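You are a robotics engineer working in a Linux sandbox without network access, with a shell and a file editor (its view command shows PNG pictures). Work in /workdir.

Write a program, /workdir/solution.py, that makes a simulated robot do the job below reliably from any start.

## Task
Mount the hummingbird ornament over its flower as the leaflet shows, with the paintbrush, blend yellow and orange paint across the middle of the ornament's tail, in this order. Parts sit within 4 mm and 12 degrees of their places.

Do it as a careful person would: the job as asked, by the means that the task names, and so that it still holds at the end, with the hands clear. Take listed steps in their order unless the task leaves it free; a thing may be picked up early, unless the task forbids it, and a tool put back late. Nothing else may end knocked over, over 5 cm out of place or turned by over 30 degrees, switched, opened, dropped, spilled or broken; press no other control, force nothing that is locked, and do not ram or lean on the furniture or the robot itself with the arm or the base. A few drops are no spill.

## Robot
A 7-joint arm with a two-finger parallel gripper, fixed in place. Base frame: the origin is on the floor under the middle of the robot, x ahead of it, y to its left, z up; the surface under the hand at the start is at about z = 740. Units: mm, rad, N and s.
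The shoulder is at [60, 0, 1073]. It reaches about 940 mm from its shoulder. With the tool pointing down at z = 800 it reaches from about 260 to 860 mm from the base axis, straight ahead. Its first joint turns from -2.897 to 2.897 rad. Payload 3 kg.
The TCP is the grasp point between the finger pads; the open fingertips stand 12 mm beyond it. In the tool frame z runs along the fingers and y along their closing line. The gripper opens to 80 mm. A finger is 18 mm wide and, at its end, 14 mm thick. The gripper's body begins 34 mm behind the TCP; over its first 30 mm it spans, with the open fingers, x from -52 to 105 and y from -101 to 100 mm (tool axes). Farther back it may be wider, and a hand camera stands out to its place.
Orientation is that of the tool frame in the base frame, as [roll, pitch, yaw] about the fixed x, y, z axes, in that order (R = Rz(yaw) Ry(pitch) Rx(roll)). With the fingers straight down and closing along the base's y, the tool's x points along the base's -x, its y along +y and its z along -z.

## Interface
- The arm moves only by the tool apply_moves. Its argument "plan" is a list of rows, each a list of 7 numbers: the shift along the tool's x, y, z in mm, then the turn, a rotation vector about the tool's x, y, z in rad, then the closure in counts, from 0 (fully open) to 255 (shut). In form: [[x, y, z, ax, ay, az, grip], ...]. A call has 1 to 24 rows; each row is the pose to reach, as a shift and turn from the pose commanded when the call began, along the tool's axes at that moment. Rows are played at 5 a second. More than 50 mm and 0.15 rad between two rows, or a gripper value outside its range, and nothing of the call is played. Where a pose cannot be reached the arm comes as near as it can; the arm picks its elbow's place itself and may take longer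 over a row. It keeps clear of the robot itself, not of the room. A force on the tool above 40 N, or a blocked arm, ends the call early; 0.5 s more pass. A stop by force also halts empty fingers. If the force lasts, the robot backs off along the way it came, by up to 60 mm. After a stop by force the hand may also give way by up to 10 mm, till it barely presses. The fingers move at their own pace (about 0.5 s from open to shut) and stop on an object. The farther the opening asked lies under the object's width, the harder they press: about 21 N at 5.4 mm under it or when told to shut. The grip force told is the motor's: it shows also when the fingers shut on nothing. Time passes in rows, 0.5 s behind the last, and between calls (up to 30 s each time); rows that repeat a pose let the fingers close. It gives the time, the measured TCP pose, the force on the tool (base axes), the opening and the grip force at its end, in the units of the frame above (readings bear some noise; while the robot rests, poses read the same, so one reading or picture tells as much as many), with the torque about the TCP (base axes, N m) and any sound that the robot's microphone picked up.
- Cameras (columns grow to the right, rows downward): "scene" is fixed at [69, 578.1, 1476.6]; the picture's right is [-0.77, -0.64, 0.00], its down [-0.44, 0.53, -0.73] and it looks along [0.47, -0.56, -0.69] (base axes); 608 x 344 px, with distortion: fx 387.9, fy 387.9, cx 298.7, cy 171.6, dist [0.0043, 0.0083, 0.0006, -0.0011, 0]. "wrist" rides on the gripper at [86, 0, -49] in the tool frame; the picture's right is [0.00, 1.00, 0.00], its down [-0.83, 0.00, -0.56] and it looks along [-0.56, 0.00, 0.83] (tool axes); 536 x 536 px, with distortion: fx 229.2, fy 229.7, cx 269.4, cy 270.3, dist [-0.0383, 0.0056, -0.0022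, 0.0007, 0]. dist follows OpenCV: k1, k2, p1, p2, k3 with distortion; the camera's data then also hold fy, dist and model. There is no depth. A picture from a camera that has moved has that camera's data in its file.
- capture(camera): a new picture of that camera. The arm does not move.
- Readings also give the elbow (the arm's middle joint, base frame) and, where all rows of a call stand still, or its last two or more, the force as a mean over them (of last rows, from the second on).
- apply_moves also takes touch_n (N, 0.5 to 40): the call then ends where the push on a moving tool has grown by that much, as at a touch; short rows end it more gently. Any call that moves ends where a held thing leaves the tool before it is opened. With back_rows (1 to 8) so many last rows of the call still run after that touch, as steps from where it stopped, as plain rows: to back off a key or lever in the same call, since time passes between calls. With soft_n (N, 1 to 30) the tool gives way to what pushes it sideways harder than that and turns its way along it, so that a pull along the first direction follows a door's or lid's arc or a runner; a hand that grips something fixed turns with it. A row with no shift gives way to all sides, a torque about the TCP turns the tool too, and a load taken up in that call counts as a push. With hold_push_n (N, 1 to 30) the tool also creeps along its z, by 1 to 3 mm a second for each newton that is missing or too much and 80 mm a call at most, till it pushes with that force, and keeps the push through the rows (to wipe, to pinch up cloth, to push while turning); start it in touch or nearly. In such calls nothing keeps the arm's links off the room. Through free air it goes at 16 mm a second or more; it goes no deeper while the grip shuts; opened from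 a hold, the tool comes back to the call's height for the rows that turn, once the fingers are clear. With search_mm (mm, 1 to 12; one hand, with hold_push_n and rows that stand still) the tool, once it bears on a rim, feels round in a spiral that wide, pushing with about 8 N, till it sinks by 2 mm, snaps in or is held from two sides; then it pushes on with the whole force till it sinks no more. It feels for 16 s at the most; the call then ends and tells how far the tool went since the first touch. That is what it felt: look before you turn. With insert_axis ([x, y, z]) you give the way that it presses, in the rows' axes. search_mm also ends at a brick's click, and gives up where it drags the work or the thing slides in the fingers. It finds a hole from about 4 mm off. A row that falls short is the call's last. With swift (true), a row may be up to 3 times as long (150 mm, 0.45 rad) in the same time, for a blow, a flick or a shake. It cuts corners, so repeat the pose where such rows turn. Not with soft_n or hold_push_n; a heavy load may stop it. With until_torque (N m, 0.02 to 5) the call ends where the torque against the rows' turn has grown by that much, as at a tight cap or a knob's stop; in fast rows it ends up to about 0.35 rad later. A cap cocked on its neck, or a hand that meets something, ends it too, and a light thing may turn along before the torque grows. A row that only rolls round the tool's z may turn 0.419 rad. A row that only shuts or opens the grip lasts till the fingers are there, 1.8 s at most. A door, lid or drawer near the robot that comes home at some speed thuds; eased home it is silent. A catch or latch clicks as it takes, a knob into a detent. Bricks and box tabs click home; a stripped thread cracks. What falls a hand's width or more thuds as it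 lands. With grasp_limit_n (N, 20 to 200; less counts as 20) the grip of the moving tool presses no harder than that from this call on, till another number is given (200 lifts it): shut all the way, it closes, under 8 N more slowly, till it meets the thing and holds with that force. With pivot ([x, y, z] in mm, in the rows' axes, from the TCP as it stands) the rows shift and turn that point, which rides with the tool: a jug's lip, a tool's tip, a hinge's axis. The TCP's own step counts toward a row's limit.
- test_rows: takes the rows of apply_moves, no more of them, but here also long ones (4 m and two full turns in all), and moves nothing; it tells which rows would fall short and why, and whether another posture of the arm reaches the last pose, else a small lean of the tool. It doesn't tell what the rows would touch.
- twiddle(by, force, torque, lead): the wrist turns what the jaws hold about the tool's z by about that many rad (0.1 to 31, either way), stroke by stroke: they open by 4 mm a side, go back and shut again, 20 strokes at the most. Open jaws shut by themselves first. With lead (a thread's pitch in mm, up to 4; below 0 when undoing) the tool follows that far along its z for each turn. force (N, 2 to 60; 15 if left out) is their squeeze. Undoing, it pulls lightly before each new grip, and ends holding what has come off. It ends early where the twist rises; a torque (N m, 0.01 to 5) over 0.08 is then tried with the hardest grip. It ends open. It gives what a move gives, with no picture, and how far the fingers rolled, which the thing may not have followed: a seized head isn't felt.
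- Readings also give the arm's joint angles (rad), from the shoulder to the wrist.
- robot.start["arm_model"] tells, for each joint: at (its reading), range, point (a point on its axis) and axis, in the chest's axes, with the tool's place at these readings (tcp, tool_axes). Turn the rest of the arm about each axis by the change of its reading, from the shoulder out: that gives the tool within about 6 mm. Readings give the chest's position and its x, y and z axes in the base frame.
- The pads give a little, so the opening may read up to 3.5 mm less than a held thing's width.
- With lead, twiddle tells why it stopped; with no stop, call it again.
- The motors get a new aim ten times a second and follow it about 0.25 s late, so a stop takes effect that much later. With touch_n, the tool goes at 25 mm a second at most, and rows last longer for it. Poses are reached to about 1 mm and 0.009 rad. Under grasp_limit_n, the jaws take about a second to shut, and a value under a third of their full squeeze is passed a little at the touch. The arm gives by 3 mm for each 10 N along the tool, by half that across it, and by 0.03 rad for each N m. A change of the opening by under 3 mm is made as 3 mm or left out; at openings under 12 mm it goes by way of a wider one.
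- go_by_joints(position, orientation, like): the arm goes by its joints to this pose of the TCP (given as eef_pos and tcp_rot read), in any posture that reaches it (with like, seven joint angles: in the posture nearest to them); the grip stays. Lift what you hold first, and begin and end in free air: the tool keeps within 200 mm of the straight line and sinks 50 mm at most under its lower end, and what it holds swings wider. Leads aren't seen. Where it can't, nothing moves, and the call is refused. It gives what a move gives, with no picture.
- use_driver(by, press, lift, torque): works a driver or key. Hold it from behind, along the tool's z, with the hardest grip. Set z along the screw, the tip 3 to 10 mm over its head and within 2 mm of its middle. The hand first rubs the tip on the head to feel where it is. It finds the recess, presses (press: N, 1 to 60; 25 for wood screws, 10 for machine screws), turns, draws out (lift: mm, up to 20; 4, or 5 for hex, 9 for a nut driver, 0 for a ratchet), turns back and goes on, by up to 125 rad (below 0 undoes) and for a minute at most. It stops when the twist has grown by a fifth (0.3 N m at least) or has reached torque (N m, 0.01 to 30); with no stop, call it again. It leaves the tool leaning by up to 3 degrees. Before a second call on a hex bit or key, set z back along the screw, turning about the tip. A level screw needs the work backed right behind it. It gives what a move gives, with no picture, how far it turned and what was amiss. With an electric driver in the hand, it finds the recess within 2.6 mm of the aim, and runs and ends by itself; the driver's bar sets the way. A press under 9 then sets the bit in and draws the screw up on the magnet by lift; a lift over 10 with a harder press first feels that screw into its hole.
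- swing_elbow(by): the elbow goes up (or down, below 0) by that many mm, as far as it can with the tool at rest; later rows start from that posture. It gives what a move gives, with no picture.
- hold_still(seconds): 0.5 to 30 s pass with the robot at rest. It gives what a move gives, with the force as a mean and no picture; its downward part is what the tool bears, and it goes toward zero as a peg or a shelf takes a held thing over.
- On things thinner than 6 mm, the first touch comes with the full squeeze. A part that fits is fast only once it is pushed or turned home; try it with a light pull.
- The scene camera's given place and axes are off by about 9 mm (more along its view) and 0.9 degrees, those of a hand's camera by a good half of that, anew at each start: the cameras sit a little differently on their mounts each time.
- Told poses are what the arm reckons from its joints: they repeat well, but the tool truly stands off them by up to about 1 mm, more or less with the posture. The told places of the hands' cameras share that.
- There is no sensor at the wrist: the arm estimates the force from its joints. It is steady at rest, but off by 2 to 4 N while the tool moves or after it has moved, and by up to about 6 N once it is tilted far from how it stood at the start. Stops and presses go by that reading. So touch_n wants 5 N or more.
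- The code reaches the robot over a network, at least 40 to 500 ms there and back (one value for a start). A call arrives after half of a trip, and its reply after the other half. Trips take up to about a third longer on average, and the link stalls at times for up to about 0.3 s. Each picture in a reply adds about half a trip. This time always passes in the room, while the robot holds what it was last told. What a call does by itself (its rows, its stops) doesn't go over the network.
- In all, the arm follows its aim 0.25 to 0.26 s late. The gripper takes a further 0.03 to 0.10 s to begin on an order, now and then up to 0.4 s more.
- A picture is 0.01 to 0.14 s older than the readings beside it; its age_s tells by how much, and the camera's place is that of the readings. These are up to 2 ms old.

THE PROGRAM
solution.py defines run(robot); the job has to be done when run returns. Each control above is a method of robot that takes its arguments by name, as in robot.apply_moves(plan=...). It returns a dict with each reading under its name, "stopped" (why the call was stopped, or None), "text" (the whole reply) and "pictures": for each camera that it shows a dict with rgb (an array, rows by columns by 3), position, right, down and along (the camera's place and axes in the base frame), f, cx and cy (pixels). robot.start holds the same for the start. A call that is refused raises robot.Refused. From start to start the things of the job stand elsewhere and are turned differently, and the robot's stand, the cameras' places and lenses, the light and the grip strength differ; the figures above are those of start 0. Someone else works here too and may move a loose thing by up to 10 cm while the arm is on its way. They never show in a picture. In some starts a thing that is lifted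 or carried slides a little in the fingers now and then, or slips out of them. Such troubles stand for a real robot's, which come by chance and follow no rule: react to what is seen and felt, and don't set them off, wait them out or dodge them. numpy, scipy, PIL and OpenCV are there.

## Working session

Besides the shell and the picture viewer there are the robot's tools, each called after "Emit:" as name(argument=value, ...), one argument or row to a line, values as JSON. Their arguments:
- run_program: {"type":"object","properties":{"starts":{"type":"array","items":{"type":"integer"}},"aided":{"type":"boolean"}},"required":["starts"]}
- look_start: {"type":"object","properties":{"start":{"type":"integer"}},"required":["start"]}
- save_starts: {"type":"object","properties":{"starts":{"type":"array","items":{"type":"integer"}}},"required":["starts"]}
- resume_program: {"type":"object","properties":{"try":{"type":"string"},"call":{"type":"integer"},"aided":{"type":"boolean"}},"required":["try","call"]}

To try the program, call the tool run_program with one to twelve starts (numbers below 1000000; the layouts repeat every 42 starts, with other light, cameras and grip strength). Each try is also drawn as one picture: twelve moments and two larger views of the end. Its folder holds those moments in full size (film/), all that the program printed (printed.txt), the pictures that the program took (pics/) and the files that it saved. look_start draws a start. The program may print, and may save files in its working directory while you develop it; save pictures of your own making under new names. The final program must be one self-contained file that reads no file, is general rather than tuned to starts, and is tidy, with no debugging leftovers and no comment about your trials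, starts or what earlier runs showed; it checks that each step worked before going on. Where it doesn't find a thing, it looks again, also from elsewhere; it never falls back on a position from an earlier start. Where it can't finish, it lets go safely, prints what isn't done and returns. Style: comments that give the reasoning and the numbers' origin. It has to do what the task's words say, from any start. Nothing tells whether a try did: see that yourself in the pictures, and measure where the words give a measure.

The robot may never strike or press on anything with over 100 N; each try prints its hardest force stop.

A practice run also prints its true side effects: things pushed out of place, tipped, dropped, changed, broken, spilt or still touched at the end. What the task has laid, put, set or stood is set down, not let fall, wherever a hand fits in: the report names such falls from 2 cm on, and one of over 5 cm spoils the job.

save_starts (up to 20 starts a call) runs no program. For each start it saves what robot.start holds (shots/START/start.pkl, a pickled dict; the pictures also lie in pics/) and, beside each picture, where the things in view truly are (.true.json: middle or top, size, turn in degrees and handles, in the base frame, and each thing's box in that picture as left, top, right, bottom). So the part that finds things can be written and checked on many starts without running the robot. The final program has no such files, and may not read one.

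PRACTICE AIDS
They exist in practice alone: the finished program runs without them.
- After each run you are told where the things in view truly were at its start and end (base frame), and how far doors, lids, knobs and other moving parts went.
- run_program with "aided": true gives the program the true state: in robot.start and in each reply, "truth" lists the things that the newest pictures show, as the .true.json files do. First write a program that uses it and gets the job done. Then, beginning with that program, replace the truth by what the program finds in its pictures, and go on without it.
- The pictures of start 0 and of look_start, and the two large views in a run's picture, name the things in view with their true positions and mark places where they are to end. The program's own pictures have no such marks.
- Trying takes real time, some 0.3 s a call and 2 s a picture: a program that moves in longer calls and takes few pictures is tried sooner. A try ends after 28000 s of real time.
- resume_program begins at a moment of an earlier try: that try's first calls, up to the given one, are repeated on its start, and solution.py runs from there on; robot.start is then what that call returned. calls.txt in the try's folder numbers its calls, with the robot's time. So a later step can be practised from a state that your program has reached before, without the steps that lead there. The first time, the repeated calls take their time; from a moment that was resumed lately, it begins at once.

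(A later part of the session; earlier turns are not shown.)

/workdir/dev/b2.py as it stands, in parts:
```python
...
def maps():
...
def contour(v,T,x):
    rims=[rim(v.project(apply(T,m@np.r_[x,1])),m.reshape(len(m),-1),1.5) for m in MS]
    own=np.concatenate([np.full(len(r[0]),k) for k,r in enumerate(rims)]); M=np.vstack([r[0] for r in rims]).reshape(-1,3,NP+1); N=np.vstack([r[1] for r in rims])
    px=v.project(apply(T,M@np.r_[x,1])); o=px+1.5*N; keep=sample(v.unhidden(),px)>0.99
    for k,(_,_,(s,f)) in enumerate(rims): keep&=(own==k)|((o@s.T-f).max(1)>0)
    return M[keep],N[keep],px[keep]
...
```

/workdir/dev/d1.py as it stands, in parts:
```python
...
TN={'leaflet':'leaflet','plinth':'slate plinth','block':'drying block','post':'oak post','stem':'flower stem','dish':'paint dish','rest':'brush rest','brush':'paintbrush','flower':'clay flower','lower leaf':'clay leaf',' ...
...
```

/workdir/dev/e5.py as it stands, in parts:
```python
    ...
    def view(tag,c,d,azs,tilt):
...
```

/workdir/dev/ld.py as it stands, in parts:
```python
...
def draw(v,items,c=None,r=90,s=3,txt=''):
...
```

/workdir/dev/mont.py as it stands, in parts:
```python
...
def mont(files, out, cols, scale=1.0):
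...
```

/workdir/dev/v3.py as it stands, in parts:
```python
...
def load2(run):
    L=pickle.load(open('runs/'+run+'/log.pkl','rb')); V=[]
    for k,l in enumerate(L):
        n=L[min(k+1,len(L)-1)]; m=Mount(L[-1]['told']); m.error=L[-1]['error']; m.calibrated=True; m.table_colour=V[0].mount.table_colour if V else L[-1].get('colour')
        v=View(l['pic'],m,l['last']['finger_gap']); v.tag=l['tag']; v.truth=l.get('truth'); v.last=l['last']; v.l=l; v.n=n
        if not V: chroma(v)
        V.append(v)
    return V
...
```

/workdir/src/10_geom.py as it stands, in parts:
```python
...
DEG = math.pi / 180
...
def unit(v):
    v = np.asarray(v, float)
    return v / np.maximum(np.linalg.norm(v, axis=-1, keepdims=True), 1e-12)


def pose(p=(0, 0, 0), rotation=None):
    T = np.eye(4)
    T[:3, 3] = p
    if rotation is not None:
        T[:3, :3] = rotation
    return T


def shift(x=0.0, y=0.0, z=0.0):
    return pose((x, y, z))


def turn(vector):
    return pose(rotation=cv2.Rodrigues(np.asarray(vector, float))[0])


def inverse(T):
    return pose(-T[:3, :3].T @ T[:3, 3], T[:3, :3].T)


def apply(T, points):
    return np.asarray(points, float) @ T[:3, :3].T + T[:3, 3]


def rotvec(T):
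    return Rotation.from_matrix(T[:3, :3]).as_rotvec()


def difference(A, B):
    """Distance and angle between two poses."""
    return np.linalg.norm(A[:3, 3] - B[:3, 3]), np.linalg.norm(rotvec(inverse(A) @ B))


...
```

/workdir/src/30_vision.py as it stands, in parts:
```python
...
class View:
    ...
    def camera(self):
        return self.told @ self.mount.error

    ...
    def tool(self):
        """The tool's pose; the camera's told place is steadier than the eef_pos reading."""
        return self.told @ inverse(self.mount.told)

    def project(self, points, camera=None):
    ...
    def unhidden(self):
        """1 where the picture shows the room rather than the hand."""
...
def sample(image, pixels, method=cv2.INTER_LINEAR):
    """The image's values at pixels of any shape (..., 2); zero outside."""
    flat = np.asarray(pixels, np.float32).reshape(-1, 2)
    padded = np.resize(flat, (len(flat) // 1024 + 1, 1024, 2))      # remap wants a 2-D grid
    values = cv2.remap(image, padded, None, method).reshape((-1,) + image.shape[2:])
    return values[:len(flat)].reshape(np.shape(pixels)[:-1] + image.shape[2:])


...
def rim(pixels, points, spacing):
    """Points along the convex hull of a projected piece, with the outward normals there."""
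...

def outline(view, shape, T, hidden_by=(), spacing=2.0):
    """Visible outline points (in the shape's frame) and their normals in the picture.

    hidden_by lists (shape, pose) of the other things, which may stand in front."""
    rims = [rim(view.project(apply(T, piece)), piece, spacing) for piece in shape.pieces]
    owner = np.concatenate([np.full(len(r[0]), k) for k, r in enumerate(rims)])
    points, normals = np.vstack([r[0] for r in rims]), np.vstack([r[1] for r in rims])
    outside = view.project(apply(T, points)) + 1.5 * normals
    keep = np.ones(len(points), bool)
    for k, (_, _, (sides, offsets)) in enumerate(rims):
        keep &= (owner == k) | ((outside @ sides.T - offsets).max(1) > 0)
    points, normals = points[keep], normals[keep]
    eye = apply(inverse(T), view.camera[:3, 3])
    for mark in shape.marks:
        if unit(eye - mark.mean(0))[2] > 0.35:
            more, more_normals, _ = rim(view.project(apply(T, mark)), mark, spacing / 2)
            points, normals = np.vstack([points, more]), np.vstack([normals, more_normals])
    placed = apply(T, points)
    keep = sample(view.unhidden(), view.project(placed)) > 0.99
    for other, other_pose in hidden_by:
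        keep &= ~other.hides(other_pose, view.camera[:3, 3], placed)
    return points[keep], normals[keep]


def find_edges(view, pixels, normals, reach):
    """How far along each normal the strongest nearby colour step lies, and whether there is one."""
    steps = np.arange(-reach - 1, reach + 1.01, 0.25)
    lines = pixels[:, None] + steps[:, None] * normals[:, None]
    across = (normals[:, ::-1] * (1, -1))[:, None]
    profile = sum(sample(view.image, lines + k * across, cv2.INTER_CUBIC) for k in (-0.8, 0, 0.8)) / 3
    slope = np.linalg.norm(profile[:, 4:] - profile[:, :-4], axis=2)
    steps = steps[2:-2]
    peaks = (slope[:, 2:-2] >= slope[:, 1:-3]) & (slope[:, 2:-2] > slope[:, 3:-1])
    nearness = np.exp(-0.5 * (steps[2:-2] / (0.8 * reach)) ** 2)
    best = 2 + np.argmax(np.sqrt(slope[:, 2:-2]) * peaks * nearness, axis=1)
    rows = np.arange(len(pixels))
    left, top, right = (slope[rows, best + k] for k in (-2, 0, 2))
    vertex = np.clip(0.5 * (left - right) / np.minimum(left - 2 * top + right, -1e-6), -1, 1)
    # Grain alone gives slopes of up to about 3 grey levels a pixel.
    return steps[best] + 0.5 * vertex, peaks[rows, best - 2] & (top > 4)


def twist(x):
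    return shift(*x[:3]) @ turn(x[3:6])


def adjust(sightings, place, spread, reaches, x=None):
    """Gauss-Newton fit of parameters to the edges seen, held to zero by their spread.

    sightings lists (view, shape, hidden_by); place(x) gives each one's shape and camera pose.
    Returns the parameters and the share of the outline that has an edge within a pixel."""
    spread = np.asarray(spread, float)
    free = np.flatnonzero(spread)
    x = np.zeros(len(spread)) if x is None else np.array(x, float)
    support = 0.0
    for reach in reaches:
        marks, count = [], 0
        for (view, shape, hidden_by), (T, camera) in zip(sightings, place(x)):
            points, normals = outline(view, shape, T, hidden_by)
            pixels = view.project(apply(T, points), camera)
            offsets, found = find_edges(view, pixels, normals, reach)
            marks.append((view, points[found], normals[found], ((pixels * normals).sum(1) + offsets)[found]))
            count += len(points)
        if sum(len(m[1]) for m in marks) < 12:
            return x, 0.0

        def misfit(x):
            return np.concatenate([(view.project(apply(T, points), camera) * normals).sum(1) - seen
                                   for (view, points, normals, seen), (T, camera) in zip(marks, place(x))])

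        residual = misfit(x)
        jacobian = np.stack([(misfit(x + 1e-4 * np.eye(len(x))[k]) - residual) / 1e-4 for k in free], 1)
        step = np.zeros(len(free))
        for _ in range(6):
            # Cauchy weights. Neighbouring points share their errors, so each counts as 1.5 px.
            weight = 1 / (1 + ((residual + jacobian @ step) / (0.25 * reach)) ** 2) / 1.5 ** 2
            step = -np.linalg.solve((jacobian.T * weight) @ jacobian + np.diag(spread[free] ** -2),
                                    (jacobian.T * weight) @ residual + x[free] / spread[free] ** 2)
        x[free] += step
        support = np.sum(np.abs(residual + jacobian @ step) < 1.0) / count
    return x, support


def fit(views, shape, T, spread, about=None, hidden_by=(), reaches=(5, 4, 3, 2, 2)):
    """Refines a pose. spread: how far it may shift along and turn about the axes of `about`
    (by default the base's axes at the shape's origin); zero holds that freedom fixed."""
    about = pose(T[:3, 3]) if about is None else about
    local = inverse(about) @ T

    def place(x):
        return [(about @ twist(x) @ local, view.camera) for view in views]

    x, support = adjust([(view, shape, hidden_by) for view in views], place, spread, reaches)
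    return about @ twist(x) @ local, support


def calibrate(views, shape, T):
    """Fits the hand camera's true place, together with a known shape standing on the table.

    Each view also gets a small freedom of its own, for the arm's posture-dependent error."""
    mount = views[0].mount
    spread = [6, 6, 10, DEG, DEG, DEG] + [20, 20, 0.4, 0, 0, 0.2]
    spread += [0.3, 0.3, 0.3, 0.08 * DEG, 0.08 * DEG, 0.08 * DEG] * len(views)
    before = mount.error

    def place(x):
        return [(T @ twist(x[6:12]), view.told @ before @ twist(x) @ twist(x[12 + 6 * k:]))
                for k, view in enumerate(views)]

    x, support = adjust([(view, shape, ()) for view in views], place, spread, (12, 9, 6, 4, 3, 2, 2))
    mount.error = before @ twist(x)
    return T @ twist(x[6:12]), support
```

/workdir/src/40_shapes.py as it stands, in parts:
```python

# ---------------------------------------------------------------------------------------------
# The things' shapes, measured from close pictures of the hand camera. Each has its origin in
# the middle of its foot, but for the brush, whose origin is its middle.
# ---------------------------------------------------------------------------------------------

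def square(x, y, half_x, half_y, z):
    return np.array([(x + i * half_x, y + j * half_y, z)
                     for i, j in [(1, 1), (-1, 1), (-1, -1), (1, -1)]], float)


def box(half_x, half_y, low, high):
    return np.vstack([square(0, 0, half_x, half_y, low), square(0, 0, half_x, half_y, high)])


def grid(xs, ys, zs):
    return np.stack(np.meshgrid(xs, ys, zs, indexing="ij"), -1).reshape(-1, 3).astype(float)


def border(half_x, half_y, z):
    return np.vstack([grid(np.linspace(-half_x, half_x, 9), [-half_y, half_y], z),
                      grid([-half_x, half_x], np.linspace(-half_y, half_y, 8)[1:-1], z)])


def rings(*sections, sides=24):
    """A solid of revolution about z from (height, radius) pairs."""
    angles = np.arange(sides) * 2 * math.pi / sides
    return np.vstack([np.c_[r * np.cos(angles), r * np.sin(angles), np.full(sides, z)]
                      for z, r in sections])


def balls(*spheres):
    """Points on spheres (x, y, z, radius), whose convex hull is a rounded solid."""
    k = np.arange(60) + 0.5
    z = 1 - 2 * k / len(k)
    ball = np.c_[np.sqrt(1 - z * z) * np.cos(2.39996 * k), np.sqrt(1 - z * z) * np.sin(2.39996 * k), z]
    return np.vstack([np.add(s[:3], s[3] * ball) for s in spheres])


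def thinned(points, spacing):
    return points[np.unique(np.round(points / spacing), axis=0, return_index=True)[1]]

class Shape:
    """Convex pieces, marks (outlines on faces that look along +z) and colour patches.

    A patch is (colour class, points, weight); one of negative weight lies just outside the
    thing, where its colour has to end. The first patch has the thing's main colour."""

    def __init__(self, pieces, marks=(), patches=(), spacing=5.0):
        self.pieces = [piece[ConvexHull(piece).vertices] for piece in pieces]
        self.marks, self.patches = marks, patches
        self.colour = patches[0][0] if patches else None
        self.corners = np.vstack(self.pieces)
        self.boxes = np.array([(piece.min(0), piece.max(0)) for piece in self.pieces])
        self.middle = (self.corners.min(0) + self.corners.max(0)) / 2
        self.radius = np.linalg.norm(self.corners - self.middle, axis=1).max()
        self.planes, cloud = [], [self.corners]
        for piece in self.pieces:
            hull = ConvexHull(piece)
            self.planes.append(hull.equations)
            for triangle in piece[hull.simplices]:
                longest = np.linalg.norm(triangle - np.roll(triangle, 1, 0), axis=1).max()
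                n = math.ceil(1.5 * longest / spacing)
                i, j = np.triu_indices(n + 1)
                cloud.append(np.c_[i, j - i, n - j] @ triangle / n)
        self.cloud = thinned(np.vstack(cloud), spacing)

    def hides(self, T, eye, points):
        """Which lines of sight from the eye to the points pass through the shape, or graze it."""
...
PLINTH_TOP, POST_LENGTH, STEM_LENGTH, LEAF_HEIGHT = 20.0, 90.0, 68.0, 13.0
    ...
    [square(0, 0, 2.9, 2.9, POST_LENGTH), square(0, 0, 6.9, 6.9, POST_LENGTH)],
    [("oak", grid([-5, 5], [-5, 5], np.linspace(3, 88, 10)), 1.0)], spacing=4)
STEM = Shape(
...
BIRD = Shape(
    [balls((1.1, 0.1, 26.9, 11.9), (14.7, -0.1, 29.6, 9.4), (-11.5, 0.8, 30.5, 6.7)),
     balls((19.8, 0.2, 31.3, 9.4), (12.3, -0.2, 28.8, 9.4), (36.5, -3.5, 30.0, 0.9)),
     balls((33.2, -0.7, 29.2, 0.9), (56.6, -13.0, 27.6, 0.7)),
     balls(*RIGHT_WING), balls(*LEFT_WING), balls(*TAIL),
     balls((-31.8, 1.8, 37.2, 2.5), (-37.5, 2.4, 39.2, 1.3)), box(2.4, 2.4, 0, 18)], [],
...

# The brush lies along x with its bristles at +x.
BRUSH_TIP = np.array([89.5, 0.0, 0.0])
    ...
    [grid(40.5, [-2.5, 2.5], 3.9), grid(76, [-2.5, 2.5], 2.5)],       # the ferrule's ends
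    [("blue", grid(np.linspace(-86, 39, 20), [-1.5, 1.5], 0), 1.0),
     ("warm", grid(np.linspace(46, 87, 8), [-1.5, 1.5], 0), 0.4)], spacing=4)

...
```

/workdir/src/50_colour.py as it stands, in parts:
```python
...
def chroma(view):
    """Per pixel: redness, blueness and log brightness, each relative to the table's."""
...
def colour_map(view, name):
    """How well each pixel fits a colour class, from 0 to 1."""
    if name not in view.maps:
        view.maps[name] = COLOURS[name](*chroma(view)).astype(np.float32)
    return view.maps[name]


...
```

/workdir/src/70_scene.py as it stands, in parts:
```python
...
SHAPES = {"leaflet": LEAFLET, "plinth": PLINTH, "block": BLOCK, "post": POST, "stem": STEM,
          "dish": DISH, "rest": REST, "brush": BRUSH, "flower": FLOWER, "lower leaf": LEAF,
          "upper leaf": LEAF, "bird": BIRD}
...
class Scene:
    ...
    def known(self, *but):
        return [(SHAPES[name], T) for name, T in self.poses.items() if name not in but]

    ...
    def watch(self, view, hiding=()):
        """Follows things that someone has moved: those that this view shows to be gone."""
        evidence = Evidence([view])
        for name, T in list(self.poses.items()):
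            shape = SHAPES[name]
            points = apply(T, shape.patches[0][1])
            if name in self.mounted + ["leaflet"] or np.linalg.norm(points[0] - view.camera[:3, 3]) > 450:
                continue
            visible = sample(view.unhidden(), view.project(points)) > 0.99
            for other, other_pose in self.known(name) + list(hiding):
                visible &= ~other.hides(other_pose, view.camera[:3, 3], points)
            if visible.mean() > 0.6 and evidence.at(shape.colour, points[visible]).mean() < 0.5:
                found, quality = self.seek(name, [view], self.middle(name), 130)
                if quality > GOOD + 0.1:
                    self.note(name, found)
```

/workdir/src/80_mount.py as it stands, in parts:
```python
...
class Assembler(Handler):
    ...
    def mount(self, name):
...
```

View /workdir/dev/a.png

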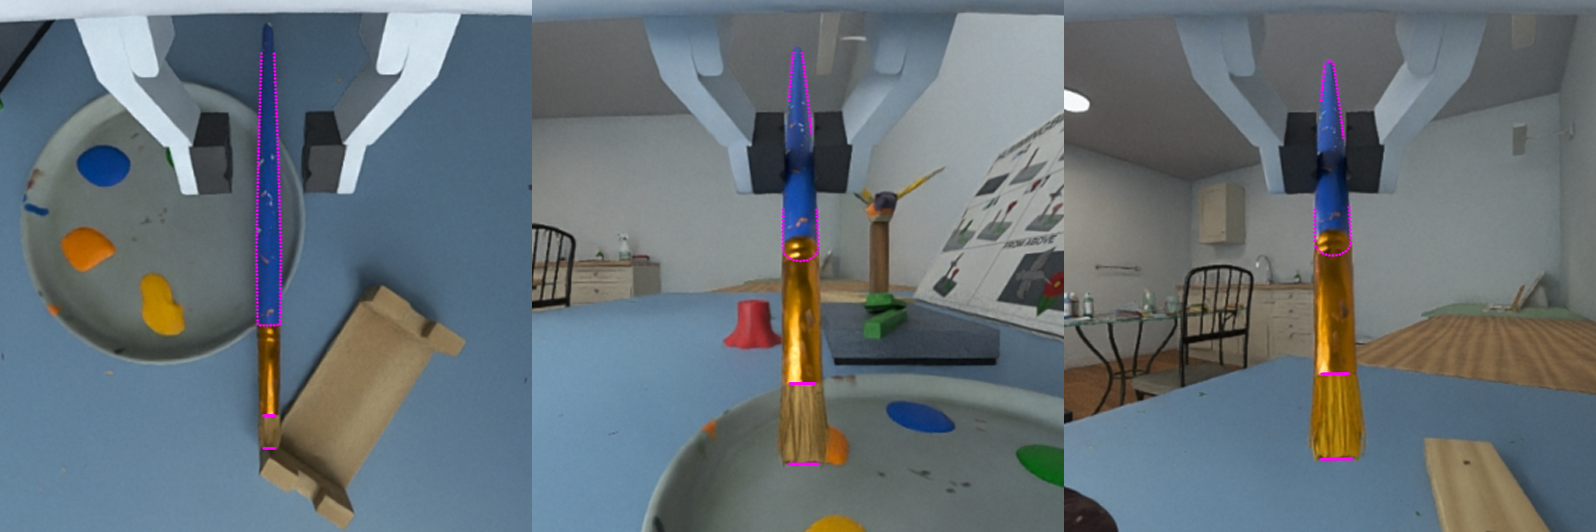

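```bash
cd /workdir && python3 - <<'E'
p='src/40_shapes.py'; s=open(p).read()
old=s[s.index("# The brush lies along x"):s.index('    [("blue", grid(np.linspace(-86')]
new='''# The brush lies along x with its bristles at +x. These are flat, so that their width in a
# picture depends on the brush's roll and is no guide to their distance.
BRUSH_TIP = np.array([89.5, 0.0, 0.0])
BRUSH = Shape(
    [rings((-89.2, 2.2), (-60, 3.4), (-30, 4.2), (10, 5.0), (40, 4.5), (52, 4.2), sides=16)[:, [2, 0, 1]],
     rings((52, 4.2), (BRUSH_TIP[0], 4.2), sides=8)[:, [2, 0, 1]]],
    [grid(x, [-2.5, 2.5], z) for x, z in [(40.2, 4.2), (75.9, 2.5), (BRUSH_TIP[0], 0)]],     # ferrule and tip
'''
s=s.replace(old,new).replace('''grid(np.linspace(46, 87, 8), [-1.5, 1.5], 0), 0.4)], spacing=4)''','''grid(np.linspace(46, 87, 8), [-1.5, 1.5], 0), 0.4)], spacing=4, outlined=1)''')
s=s.replace("def __init__(self, pieces, marks=(), patches=(), spacing=5.0):","def __init__(self, pieces, marks=(), patches=(), spacing=5.0, outlined=None):")
s=s.replace("        self.marks, self.patches = marks, patches\n","        self.marks, self.patches, self.outlined = marks, patches, outlined or len(pieces)\n")
s=s.replace('''The first patch has the thing's main colour."""''','''The first patch has the thing's main colour. outlined
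    limits the fitted outline to so many of the pieces."""''')
open(p,'w').write(s)
p='src/30_vision.py'; s=open(p).read()
old=s[s.index("def outline(view"):s.index("def find_edges")]
new='''def contour(view, shape, T, spacing=2.0):
    """The points of a shape's outline and marks (in its frame), and their normals in the picture."""
    rims = [rim(view.project(apply(T, piece)), piece, spacing) for piece in shape.pieces]
    owner = np.concatenate([np.full(len(r[0]), k) for k, r in enumerate(rims)])
    points, normals = np.vstack([r[0] for r in rims]), np.vstack([r[1] for r in rims])
    outside = view.project(apply(T, points)) + 1.5 * normals
    keep = owner < shape.outlined
    for k, (_, _, (sides, offsets)) in enumerate(rims):
        keep &= (owner == k) | ((outside @ sides.T - offsets).max(1) > 0)
    points, normals = points[keep], normals[keep]
    eye = apply(inverse(T), view.camera[:3, 3])
    for mark in shape.marks:
        if unit(eye - mark.mean(0))[2] > 0.35:
            more, more_normals, _ = rim(view.project(apply(T, mark)), mark, spacing / 2)
            points, normals = np.vstack([points, more]), np.vstack([normals, more_normals])
    return points, normals


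def in_sight(view, points, hidden_by=()):
    """Which points neither the hand nor one of the things (shape, pose) in hidden_by covers."""
    seen = sample(view.unhidden(), view.project(points)) > 0.99
    for shape, T in hidden_by:
        seen &= ~shape.hides(T, view.camera[:3, 3], points)
    return seen


def outline(view, shape, T, hidden_by=(), spacing=2.0):
    points, normals = contour(view, shape, T, spacing)
    seen = in_sight(view, apply(T, points), hidden_by)
    return points[seen], normals[seen]


'''
s=s.replace(old,new)
s=s.replace("def adjust(sightings, place, spread, reaches, x=None):","def adjust(sightings, place, spread, reaches, x=None, also=lambda x: ()):")
s=s.replace("place(x) gives each one's shape and camera pose.\n","place(x) gives each one's shape and camera pose.\n    also(x) gives further misfits, scaled like pixels.\n")
s=s.replace("""                                   for (view, points, normals, seen), (T, camera) in zip(marks, place(x))])
""","""                                   for (view, points, normals, seen), (T, camera) in zip(marks, place(x))]
                                  + [also(x)])
""")
s=s.replace("""/ (0.25 * reach)) ** 2) / 1.5 ** 2
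""","""/ (0.25 * reach)) ** 2) / 1.5 ** 2
            weight[edges:] = 1 / 1.5 ** 2
""").replace("""        if sum(len(m[1]) for m in marks) < 12:""","""        edges = sum(len(m[1]) for m in marks)
        if edges < 12:""").replace("np.sum(np.abs(residual + jacobian @ step) < 1.0) / count","np.sum(np.abs(residual + jacobian @ step)[:edges] < 1.0) / count")
old=s[s.index("def fit(views"):s.index("def calibrate")]
new='''def fit(views, shape, T, spread, about=None, hidden_by=(), reaches=(5, 4, 3, 2, 2), start=None, height=None):
    """Refines a pose. spread: how far it may shift along and turn about the axes of `about`
    (by default the base's axes at the shape's origin); zero holds that freedom fixed.
    start is a first guess of that change, and height one that a touch has told for the origin."""
    about = pose(T[:3, 3]) if about is None else about
    local = inverse(about) @ T

    def place(x):
        return [(about @ twist(x) @ local, view.camera) for view in views]

    def touch(x):
        return [] if height is None else [((about @ twist(x) @ local)[2, 3] - height) / 0.15]

    x, support = adjust([(view, shape, hidden_by) for view in views], place, spread, reaches, start, touch)
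    return about @ twist(x) @ local, support


'''
s=s.replace(old,new)
open(p,'w').write(s)
p='src/70_scene.py'; s=open(p).read()
s=s.replace("""            visible = sample(view.unhidden(), view.project(points)) > 0.99
            for other, other_pose in self.known(name) + list(hiding):
                visible &= ~other.hides(other_pose, view.camera[:3, 3], points)
""","""            visible = in_sight(view, points, self.known(name) + list(hiding))
""")
open(p,'w').write(s)
open('src/55_held.py','w').write('''

# ---------------------------------------------------------------------------------------------
# What the fingers hold. The pads fix all but three freedoms: a part may slide along them (the
# tool's x and z) and pivot between them (about its y).
# ---------------------------------------------------------------------------------------------

STILL = np.array([0.7, 0.3, 0.7, 0.012, 0.02, 0.012])
SLID = np.array([3.0, 0.3, 3.0, 0.012, 0.15, 0.012])


def edge_votes(view, shape, T, shifts, half_width):
    """For copies of a pose moved by the shifts: the sum of the outline points' votes, and how
    many are in sight. A point votes for the pose where there is a step to the shape's colour."""
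    points, normals = contour(view, shape, T)
    pixels = view.project(apply(T, points) + np.reshape(shifts, (-1, 1, 3)))
    own = np.max([colour_map(view, name) for name, _, weight in shape.patches if weight > 0.25], axis=0)
    sides = [pixels + half_width * normals, pixels - half_width * normals]
    step = np.linalg.norm(sample(view.image, sides[0]) - sample(view.image, sides[1]), axis=-1)
    colour = np.maximum(*(sample(own, 2 * side - pixels) for side in sides))
    seen = sample(view.unhidden(), pixels)
    votes = np.minimum(step / (14 * half_width), 1) * (0.4 + 0.6 * colour) - 0.5
    return (votes * seen).sum(1), seen.sum(1)


def slide_guesses(view, shape, pads, local, count=4):
    """The likeliest slides and pivots of a held part, from a grid over all three."""
    sight = unit(apply(inverse(pads), view.camera[:3, 3]) - apply(local, shape.middle)) * (1, 0, 1)
    # Across the line of sight a mm is 2 px; along it the picture changes little.
    shifts = grid(np.arange(-10, 10.1, 0.8), np.arange(-6, 6.1, 3), 0)[:, :2] @ [np.cross(Y, sight), sight]
    lever = np.linalg.norm(apply(local, shape.corners)[:, [0, 2]], axis=1).max()
    guesses, scores = [], []
    for angle in np.linspace(-0.5, 0.5, 2 * int(lever / 3) + 1):
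        votes, _ = edge_votes(view, shape, pads @ turn(angle * Y) @ local, shifts @ pads[:3, :3].T, 1.5)
        guesses.append(np.c_[shifts, np.tile(angle * Y, (len(shifts), 1))])
        scores.append(votes - ((guesses[-1] / SLID) ** 2).sum(1))
    guesses, scores, best = np.vstack(guesses), np.concatenate(scores), []
    for _ in range(count):
        best.append(guesses[scores.argmax()])
        scores[(np.abs(guesses - best[-1]) < (3, 1, 3, 1, 0.06, 1)).all(1)] = -math.inf
    return best


def fit_held(view, shape, grip, depth, height=None):
    """The held part's pose in the tool frame, and the quality of that fit. depth is where along
    the tool's z the pads bear on it; height is that of its origin, if a touch has told it."""
    pads, T = view.tool @ shift(z=depth), view.tool @ grip
    # A wing is no flat plate, so the bird also settles a little out of the pads' plane.
    still = STILL * (3 if shape is BIRD else 1)
    options = []
    for start in [None, np.zeros(6)] + slide_guesses(view, shape, pads, inverse(pads) @ T):
        spread = still if start is None else np.maximum(still, SLID)
        found, support = fit([view], shape, T, spread, pads, (), (4, 3, 2, 2), start, height)
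        change = inverse(pads) @ found @ inverse(T) @ pads
        oddness = np.sum((np.r_[change[:3, 3], rotvec(change)] / spread) ** 2) + (0 if start is None else 4)
        options.append((edge_votes(view, shape, found, (0, 0, 0), 1.0)[0][0] - oddness, found, support))
    _, found, support = max(options, key=lambda option: option[0])
    colour, points, _ = shape.patches[0]
    points = apply(found, points)
    points = points[in_sight(view, points)]
    share = sample(colour_map(view, colour), view.project(points)).mean() if len(points) > 2 else support
    return inverse(view.tool) @ found, (support + share) / 2
''')
E
cat > dev/h2.py <<'E'
__name__='x'
exec(open('/workdir/dev/v3.py').read()); exec(open('/workdir/dev/d1.py').read())
def terr(v,name,T):
    ts=[t for t in v.truth if t['name']==TN[name]]
    if not ts: return ''
    c=apply(T,SHAPES[name].middle); t=min(ts,key=lambda t:np.linalg.norm(c-t['centre']))
    return f"d{(c-t['centre']).round(1)} tilt {math.acos(min(1,T[2,2]))/DEG:.1f}:{t['tilt']}"
def f6(T): return f"{T[[0,2],3].round(1)} {rotvec(T)[1]/DEG:.1f}"
ims=[]; rng=np.random.default_rng(1)
for run in sys.argv[1:]:
    V=load2(run); prev=None
    for k,v in enumerate(V):
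        name=v.l['held']
        if not name: prev=None; continue
        if name=='brush' and k not in(7,8,13,15,20,27): continue
        sh=SHAPES[name]; g=v.l['grip'] if prev is None else prev; t0=time.time()
        dp=9 if name in('brush','lower leaf') else 2
        G,q=fit_held(v,sh,g,dp); prev=G; dt=time.time()-t0; e=[]
        for _ in range(4):
            P=shift(z=dp)@twist(rng.normal(size=6)*(2.5,0,2.5,0,0.1,0))@shift(z=-dp)
            H,_=fit_held(v,sh,P@G,dp); e.append(f"{np.linalg.norm((P@G-G)[:3,3]):.0f}>{np.linalg.norm((H-G)[:3,3]):.1f}/{difference(H,G)[1]/DEG:.0f}")
        print(k,name,f'q{q:.2f}',f6(shift(z=-dp)@G@inverse(g)@shift(z=dp)),terr(v,name,v.tool@G),f'{dt:.1f}s',' '.join(e))
        if k in(22,24,29,31): ims.append(draw(v,[(sh,v.tool@G)],c=(268,330),r=90,s=2.2))
if ims: mont(ims,'dev/a.png',4,1)
E
python3 dev/h2.py 011_start0 013_start0 010_start13
```

```text
16 post q0.89 [-2.3  1.3] 1.9 d[-2.6  0.1 -1.2] tilt 1.9:0 0.3s 8>0.0/0 1>0.6/0 2>0.1/0 8>0.2/0
17 post q0.64 [ 0.3 -0.1] -0.1 d[-3.   0.9 -1.1] tilt 1.0:1 0.3s 5>3.7/5 10>6.6/4 11>0.2/0 0>6.4/5
18 post q0.62 [-1.  -0.1] 6.3 d[-0.4  1.  -1.2] tilt 7.3:1 0.3s 7>0.1/0 8>0.1/0 3>0.1/0 11>0.1/0
22 stem q0.93 [-2.3 -1.7] 2.3 d[-0.5  1.1  0.9] tilt 2.4:4 0.2s 4>3.4/3 9>1.6/1 5>0.5/0 8>0.1/0
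23 stem q0.95 [-3.5  1.7] 2.1 d[-0.5 -1.5 -1. ] tilt 5.7:5 0.2s 6>1.4/1 6>1.8/2 4>0.6/1 7>1.4/1
24 stem q0.97 [-0.1  0. ] 0.5 d[-0.1 -1.6 -1.5] tilt 6.7:6 0.2s 19>1.2/1 6>1.7/1 3>0.7/0 3>1.0/1
28 lower leaf q0.99 [-0.1 -0.4] -0.2 d[-0.7 -0.   1. ] tilt 0.2:0 0.1s 2>1.3/0 3>1.0/0 6>0.8/0 2>0.3/0
29 lower leaf q0.74 [0.4 0.2] 0.1 d[0.1 0.1 4.8] tilt 0.4:8 0.1s 2>0.9/0 4>0.7/2 3>1.7/2 4>0.8/2
30 lower leaf q0.71 [ 0.2 -0.2] -0.2 d[0.6 1.9 4.2] tilt 18.9:11 0.1s 3>2.0/0 5>4.2/1 4>3.5/1 1>1.4/1
31 lower leaf q0.71 [ 0.3 -0.1] 0.0 d[0.4 2.1 4.7] tilt 18.2:10 0.1s 2>3.9/1 2>3.7/1 3>5.3/1 3>1.5/1
37 flower q0.89 [-0.1 -0.1] -0.3 d[0.6 1.  1.1] tilt 0.2:0 0.2s 5>0.1/0 5>0.1/0 2>0.2/1 4>0.1/1
38 flower q0.91 [ 0.1 -0. ] -0.1 d[-0.3  1.9  0.6] tilt 2.1:2 0.2s 2>0.1/0 7>0.1/0 6>0.3/0 2>0.1/0
39 flower q0.90 [ 0. -0.] 0.1 d[-0.4  2.   0.9] tilt 2.0:2 0.2s 4>0.0/0 5>0.2/0 2>0.1/1 3>0.2/0
40 flower q0.92 [ 0.1 -0. ] 0.0 d[-0.2  1.5  1.2] tilt 2.0:2 0.2s 5>0.0/0 6>0.1/0 3>0.1/0 5>0.1/0
45 bird q0.92 [-0.2 -0.2] -1.0 d[0.7 0.2 0.6] tilt 52.0:51 0.3s 10>1.8/3 3>1.6/1 3>1.0/3 6>0.8/2
46 bird q0.90 [-0.2  0.4] 0.0 d[ 0.5  0.7 -0.6] tilt 1.0:1 0.3s 2>2.3/1 12>0.4/0 1>1.2/3 2>1.2/0
47 bird q0.91 [-0.   0.2] -0.2 d[ 0.1  0.9 -0.3] tilt 0.6:1 0.3s 2>1.3/2 2>1.9/1 8>1.0/0 1>1.6/5
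7 brush q0.76 [ 0.1 -0.6] -0.3 d[-0.6  1.2  1.3] tilt 1.1:2 0.3s 8>0.7/1 4>0.4/0 0>0.2/0 3>0.4/0
8 brush q0.94 [-0.  -0.1] -0.2 d[-0.8 -0.6  1.1] tilt 52.9:53 0.3s 4>2.4/1 3>0.1/0 2>2.4/1 2>0.3/0
13 brush q0.88 [-0.6  3. ] 1.4 d[-0.7  2.4 -0.9] tilt 51.0:52 0.3s 2>2.9/2 4>0.1/0 1>0.0/0 1>0.0/0
15 brush q0.89 [ 0.4 -0.3] 0.7 d[-0.3  2.5 -0.8] tilt 51.2:52 0.3s 5>2.7/1 3>0.3/1 3>0.3/1 5>2.9/1
20 brush q0.88 [-0.1  0.3] 0.2 d[-1.   2.2 -1.3] tilt 52.4:54 0.3s 3>0.0/0 5>3.0/1 4>0.5/1 7>0.1/0
27 brush q0.86 [ 0.1 -2.7] 1.4 d[0.3 0.6 0.4] tilt 51.3:51 0.3s 5>0.4/0 3>0.3/0 3>2.4/1 1>2.5/1
16 post q0.86 [-0.3 -0.6] 1.5 d[ 0.8 -0.1  0.1] tilt 1.4:0 0.3s 5>1.7/0 8>1.3/0 0>0.5/0 2>1.4/0
17 post q0.90 [-0.4  0. ] -0.7 d[0.7 0.2 0.1] tilt 0.8:2 0.3s 1>2.0/3 5>0.1/0 10>7.3/6 1>0.3/0
18 post q0.90 [0. 0.] -0.0 d[0.3 0.2 0.5] tilt 0.3:1 0.3s 5>0.1/0 17>0.1/0 2>0.1/0 4>0.1/0
22 stem q1.00 [-0.1  0.1] -0.5 d[ 0.7 -0.7 -0.3] tilt 0.6:0 0.2s 9>0.5/0 6>0.1/0 2>1.2/1 11>0.1/0
23 stem q0.99 [-0.4 -0.2] 0.4 d[ 0.6 -0.5  0.5] tilt 0.8:1 0.2s 7>1.5/1 6>1.1/1 13>1.4/1 7>1.6/2
24 stem q1.00 [-0.3  0.1] 0.4 d[ 0.8  0.4 -0.1] tilt 0.1:0 0.2s 4>1.4/1 9>1.3/1 6>1.5/2 4>1.5/1
```

View /workdir/dev/a.png

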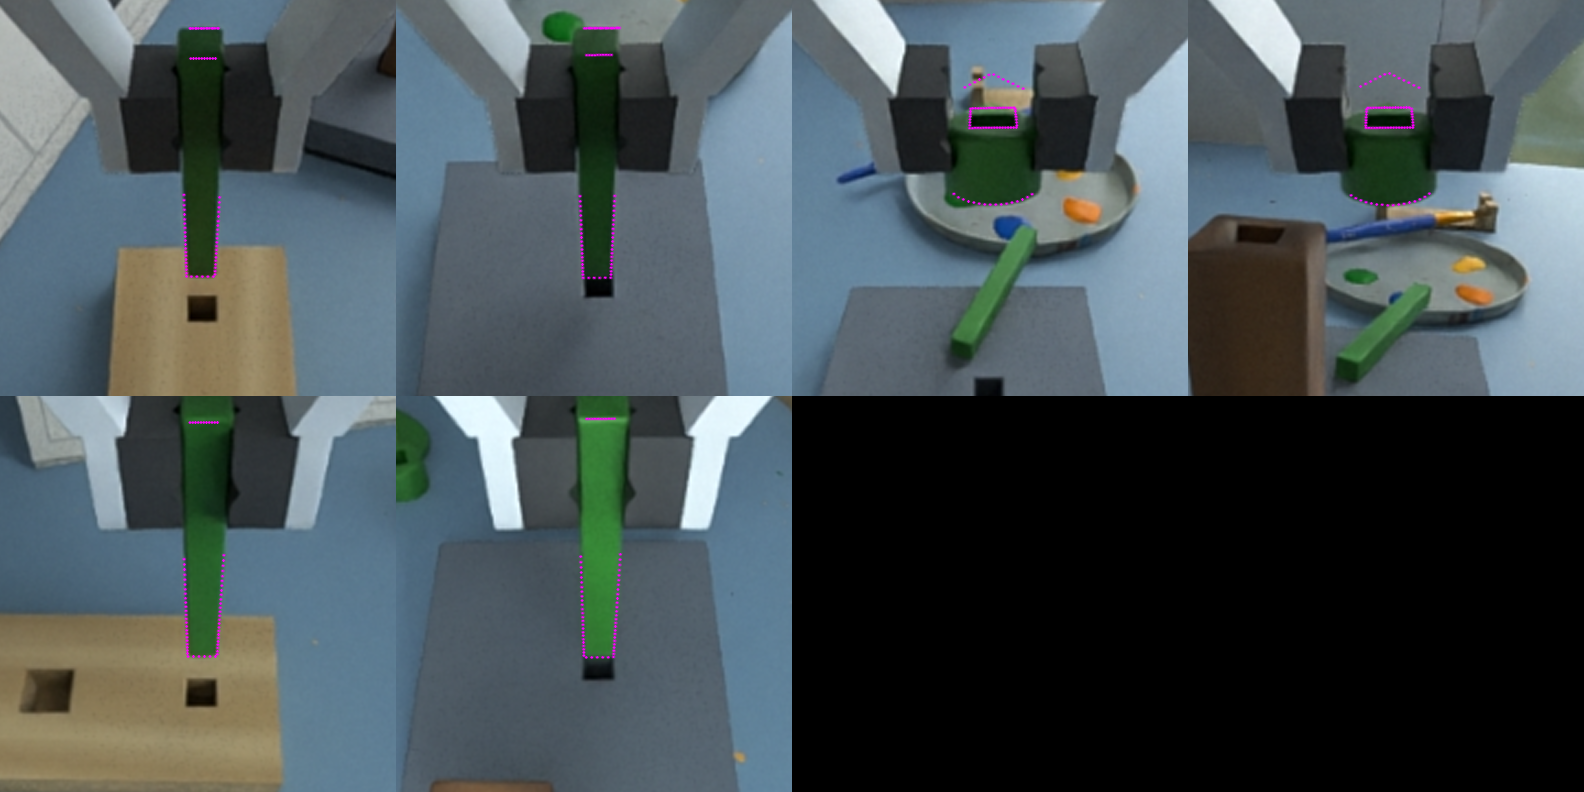

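```bash
cd /workdir && cat > dev/h3.py <<'E'
__name__='x'
exec(open('/workdir/dev/v3.py').read())
ims=[]; V=load2('011_start0'); W=load2('010_start13')
def crop(a): return cv2.resize(np.ascontiguousarray(a[225:425,208:328][::-1,::-1]),None,fx=2.2,fy=2.2,interpolation=cv2.INTER_CUBIC)
for v in (V[16],V[17],V[18],W[17],V[24],V[29]):
    sh=SHAPES[v.l['held']]; P=apply(v.tool@v.l['grip'],sh.patches[0][1]); P=P[in_sight(v,P)]
    c=sample(np.dstack(chroma(v)),v.project(P)); print(v.l['held'],np.percentile(c,[15,50,85],axis=0).T.ravel(),v.mount.table_colour)
    ims.append(np.vstack([crop((255*(v.rgb[...,::-1]/255)**0.6).astype(np.uint8)),crop(cv2.cvtColor((255*colour_map(v,sh.colour)*(0.4+0.6*v.unhidden())).astype(np.uint8),cv2.COLOR_GRAY2BGR))]))
mont(ims,'dev/a.png',6,1)
E
python3 dev/h3.py
```

```text
post [ 0.45  0.48  0.48 -0.51 -0.48 -0.45 -0.88 -0.81 -0.72] [-0.23  0.15  5.13]
post [ 0.43  0.46  0.48 -0.47 -0.43 -0.34 -0.91 -0.87 -0.82] [-0.23  0.15  5.13]
post [ 0.44  0.46  0.49 -0.47 -0.44 -0.37 -1.   -0.9  -0.84] [-0.23  0.15  5.13]
post [ 0.49  0.51  0.52 -0.54 -0.49 -0.46 -0.47 -0.23 -0.19] [-0.24  0.14  5.05]
stem [-0.52 -0.49 -0.45 -0.89 -0.84 -0.77 -0.88 -0.82 -0.8 ] [-0.23  0.15  5.13]
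lower leaf [-0.46 -0.43  0.06 -0.86 -0.82 -0.24 -0.89 -0.76  0.06] [-0.23  0.15  5.13]
```

View /workdir/dev/a.png

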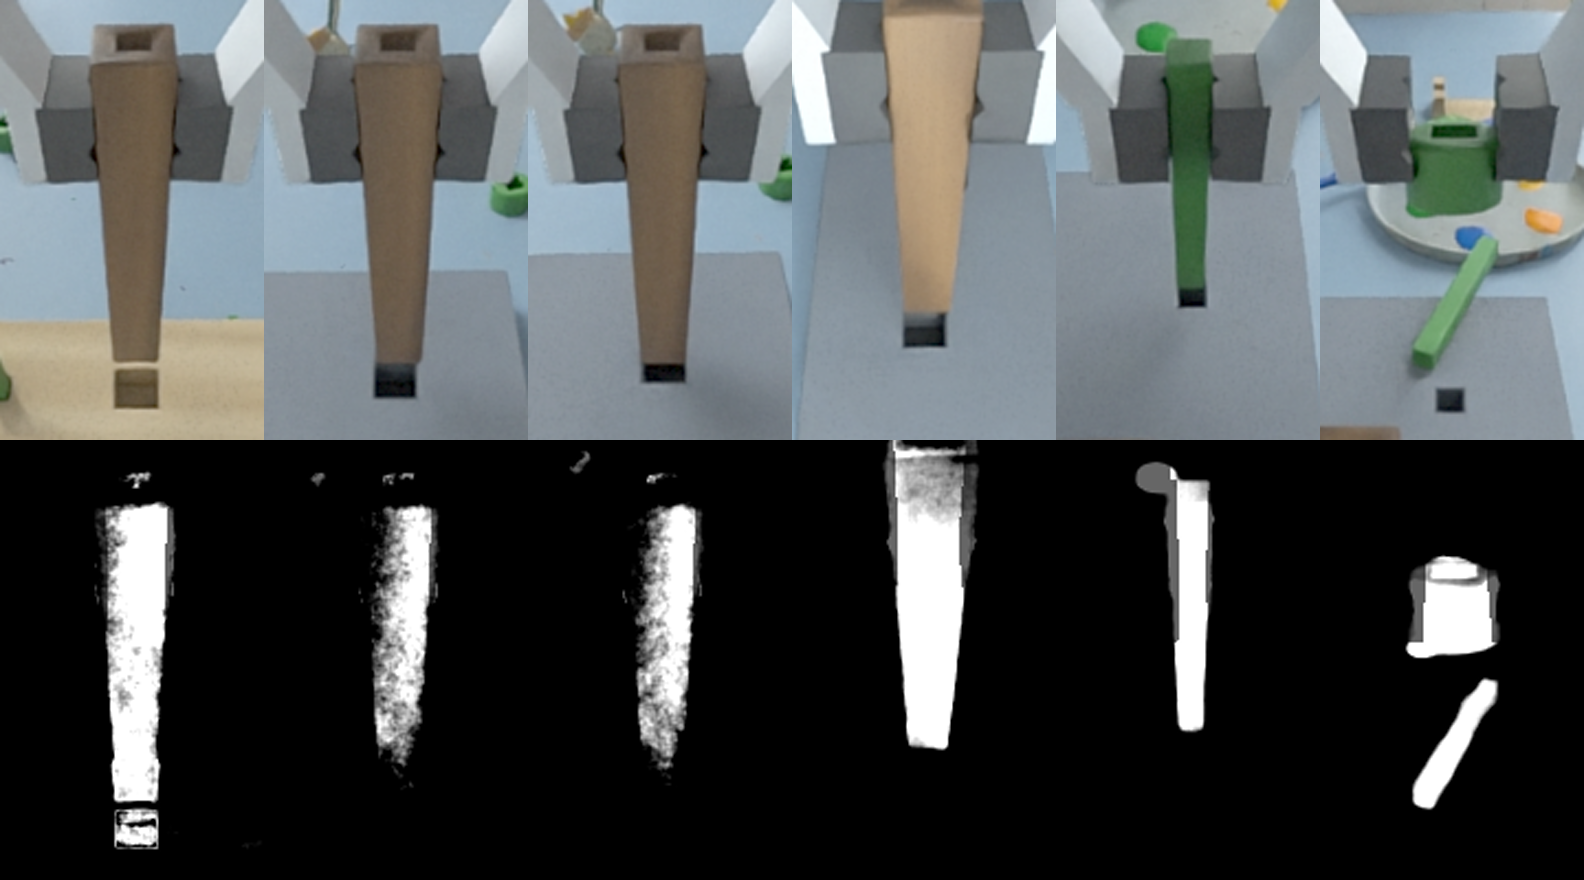

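```bash
cd /workdir && python3 - <<'E'
p='src/40_shapes.py'; s=open(p).read()
s=s.replace('''np.linspace(3, 88, 10)), 1.0)], spacing=4)''','''np.linspace(3, 88, 10)), 1.0),
     ("warm", grid([-5, 5], [-5, 5], [30, 60, POST_LENGTH]), 0.3)], spacing=4)''')
open(p,'w').write(s)
p='src/55_held.py'; s=open(p).read()
s=s.replace('''def edge_votes(''','''def own_colour(view, shape):
    """How well each pixel fits any of a shape's major colours."""
    if shape not in view.maps:
        view.maps[shape] = np.max([colour_map(view, name) for name, _, weight in shape.patches if weight > 0.25], 0)
    return view.maps[shape]


def edge_votes(''')
s=s.replace("    own = np.max([colour_map(view, name) for name, _, weight in shape.patches if weight > 0.25], axis=0)\n","")
s=s.replace("sample(own, 2 * side - pixels)","sample(own_colour(view, shape), 2 * side - pixels)")
s=s.replace("""    seen = sample(view.unhidden(), pixels)
    votes = np.minimum(step / (14 * half_width), 1) * (0.4 + 0.6 * colour) - 0.5
    return (votes * seen).sum(1), seen.sum(1)
""","""    votes = (np.minimum(step / (12 * half_width), 1) + 0.5) * colour - 1
    return (votes * sample(view.unhidden(), pixels)).sum(1)
""").replace("votes, _ = edge_votes","votes = edge_votes").replace("1.0)[0][0] - oddness","1.0)[0] - oddness")
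s=s.replace('''the sum of the outline points' votes, and how
    many are in sight. A point votes for the pose where there is a step to the shape's colour."""''','''the sum of the outline points' votes. A point
    votes for the pose where there is a step to the shape's colour, and else against it."""''')
old=s[s.index("    colour, points, _ = shape.patches[0]"):s.index("    return inverse(view.tool) @ found")]
s=s.replace(old,"""    points = apply(found, shape.patches[0][1])
    points = points[in_sight(view, points)]
    share = sample(own_colour(view, shape), view.project(points)).mean() if len(points) > 2 else support
""")
s=s.replace("    _, found, support = max(options","    if DEBUG: print('   ',[(round(o[0],1),f6(inverse(pads)@o[1]@inverse(T)@pads)) for o in options])\n    _, found, support = max(options")
open(p,'w').write(s)
p='dev/h2.py'; s=open(p).read()
s=s.replace("        G,q=fit_held","        DEBUG=run[:3]=='011' and k in(16,18,23,29) or k==13\n        G,q=fit_held").replace("; e=[]","; e=[]; DEBUG=0")
open(p,'w').write(s)
E
python3 dev/h2.py 011_start0 013_start0 010_start13 | sed 's/np.float..//g' | grep -v 'flower\|bird' | cut -c1-260
```

```text
    [((37.3), '[-0.4  0.4] 0.8'), ((47.2), '[-2.3  1.3] 1.9'), ((48.2), '[-0.9  0.6] 2.6'), ((47.2), '[-2.3  1.3] 1.9'), ((47.2), '[-2.3  1.3] 1.9'), ((48.1), '[-0.9  0.6] 2.6')]
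16 post q0.97 [-0.9  0.6] 2.6 d[-0.9  0.6 -0.6] tilt 2.6:0 0.3s 8>0.1/0 1>0.5/0 2>0.0/0 8>0.0/0
17 post q0.93 [-0.5  0.3] -1.1 d[-2.5  0.8 -0.9] tilt 0.7:1 0.3s 5>0.3/0 10>0.2/0 11>0.1/0 0>0.0/0
    [((25.0), '[ 0. -0.] 0.0'), ((21.0), '[-0.2  0.1] 0.2'), ((21.0), '[-0.2  0.1] 0.2'), ((21.1), '[-0.2  0.1] 0.2'), ((20.9), '[-0.2  0.1] 0.2'), ((20.4), '[ 0. -0.] 0.0')]
18 post q0.94 [ 0. -0.] 0.0 d[-2.4  1.1 -1. ] tilt 0.7:1 0.3s 7>0.0/0 8>0.1/0 3>0.1/0 11>0.2/0
22 stem q0.93 [-2.3 -1.7] 2.4 d[-0.5  1.1  0.9] tilt 2.4:4 0.2s 4>3.4/3 9>1.4/1 5>0.6/0 8>0.1/0
    [((23.8), '[-0.1  0.1] -0.0'), ((24.4), '[-3.6  1.7] 2.2'), ((25.2), '[-3.5  1.7] 2.1'), ((24.6), '[-3.6  1.7] 2.1'), ((23.2), '[0.5 3.8] -3.5'), ((23.2), '[0.5 3.8] -3.5')]
23 stem q0.95 [-3.5  1.7] 2.1 d[-0.5 -1.5 -1. ] tilt 5.8:5 0.1s 6>1.4/1 6>1.8/1 4>0.6/1 7>1.4/1
24 stem q0.97 [-0.1  0. ] 0.5 d[-0.1 -1.6 -1.6] tilt 6.8:6 0.2s 19>1.3/1 6>1.6/1 3>0.6/0 3>0.9/1
28 lower leaf q0.99 [-0.1 -0.4] -0.2 d[-0.7 -0.   1. ] tilt 0.2:0 0.1s 2>1.3/0 3>1.0/0 6>0.8/0 2>0.3/0
    [((7.6), '[0.4 0.2] 0.1'), ((7.5), '[ 1.2 -0.2] 2.0'), ((11.7), '[-0.5  2.4] 10.1'), ((1.5), '[-0.2  2. ] 0.5'), ((3.6), '[-1.2  2.7] -1.7'), ((11.7), '[-0.6  2.4] 10.0')]
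29 lower leaf q0.92 [-0.6  2.4] 10.0 d[ 0.1 -0.7 -0.8] tilt 10.0:8 0.1s 2>1.1/0 4>1.6/0 3>3.2/4 5>0.3/0
30 lower leaf q0.92 [-0.1  0. ] 0.2 d[ 0.3 -1.1 -1. ] tilt 9.3:11 0.1s 3>0.1/0 5>1.7/1 4>0.7/0 1>1.2/0
31 lower leaf q0.92 [-0.   0.1] 0.0 d[ 0.2 -1.2 -0.6] tilt 8.7:10 0.1s 2>1.1/1 3>0.9/1 3>2.1/1 3>0.9/0
7 brush q0.82 [ 1.6 12.3] 10.8 d[ -2.1  -0.2 -13.5] tilt 12.0:2 0.4s 7>0.2/0 3>0.4/0 0>0.4/0 5>0.4/0
8 brush q0.82 [-0.1 -0.2] -0.3 d[-0.3 10.1 -9.2] tilt 42.0:53 0.3s 5>1.0/1 1>1.0/1 4>0.3/0 1>1.8/3
    [((72.8), '[-0.4 -0.1] -0.1'), ((68.0), '[-0.5 -0.2] -0.4'), ((68.4), '[-0.5 -0.4] -0.7'), ((64.1), '[-1.6 -0.1] -3.1'), ((68.3), '[-0.5 -0.3] -0.6'), ((19.9), '[0.9 5.3] -21.5')]
13 brush q0.80 [-0.4 -0.1] -0.1 d[ 0.2 10.4 -9.3] tilt 41.6:52 0.3s 3>2.6/2 4>0.2/0 1>0.1/0 2>0.2/0
15 brush q0.87 [ 0.4 -0.1] 0.9 d[-3.8  9.8 -9.4] tilt 41.7:52 0.3s 5>0.3/0 2>2.9/2 4>0.2/0 5>2.9/2
20 brush q0.88 [-0.   0.2] 0.2 d[-4.6  9.5 -9.8] tilt 42.8:54 0.3s 3>0.1/0 6>0.1/0 4>0.1/0 7>0.1/0
27 brush q0.88 [-0.1 -1.7] 1.5 d[-3.2  8.9 -8.7] tilt 41.7:51 0.3s 6>0.5/1 3>0.3/0 2>2.6/2 1>0.1/0
16 post q0.96 [-0.3 -0.6] 1.5 d[ 0.8 -0.1  0.1] tilt 1.4:0 0.3s 5>3.6/4 8>0.1/0 0>0.5/0 2>0.1/0
17 post q0.94 [-0.4  0. ] -0.7 d[0.7 0.2 0.1] tilt 0.8:2 0.3s 1>0.4/0 5>0.1/0 10>0.2/0 1>0.3/0
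18 post q0.94 [0. 0.] -0.0 d[0.3 0.2 0.5] tilt 0.3:1 0.3s 5>0.1/0 17>0.1/0 2>0.1/0 4>0.1/0
22 stem q1.00 [-0.1  0.1] -0.5 d[ 0.7 -0.7 -0.3] tilt 0.6:0 0.2s 9>0.5/0 6>0.1/0 2>1.2/1 11>0.1/0
23 stem q0.99 [-0.4 -0.2] 0.4 d[ 0.6 -0.5  0.5] tilt 0.8:1 0.2s 7>1.5/1 6>1.3/1 13>1.4/1 7>1.6/2
24 stem q1.00 [-0.3  0.1] 0.4 d[ 0.8  0.4 -0.1] tilt 0.1:0 0.2s 4>1.4/1 9>1.3/1 6>1.5/2 4>3.3/0
```

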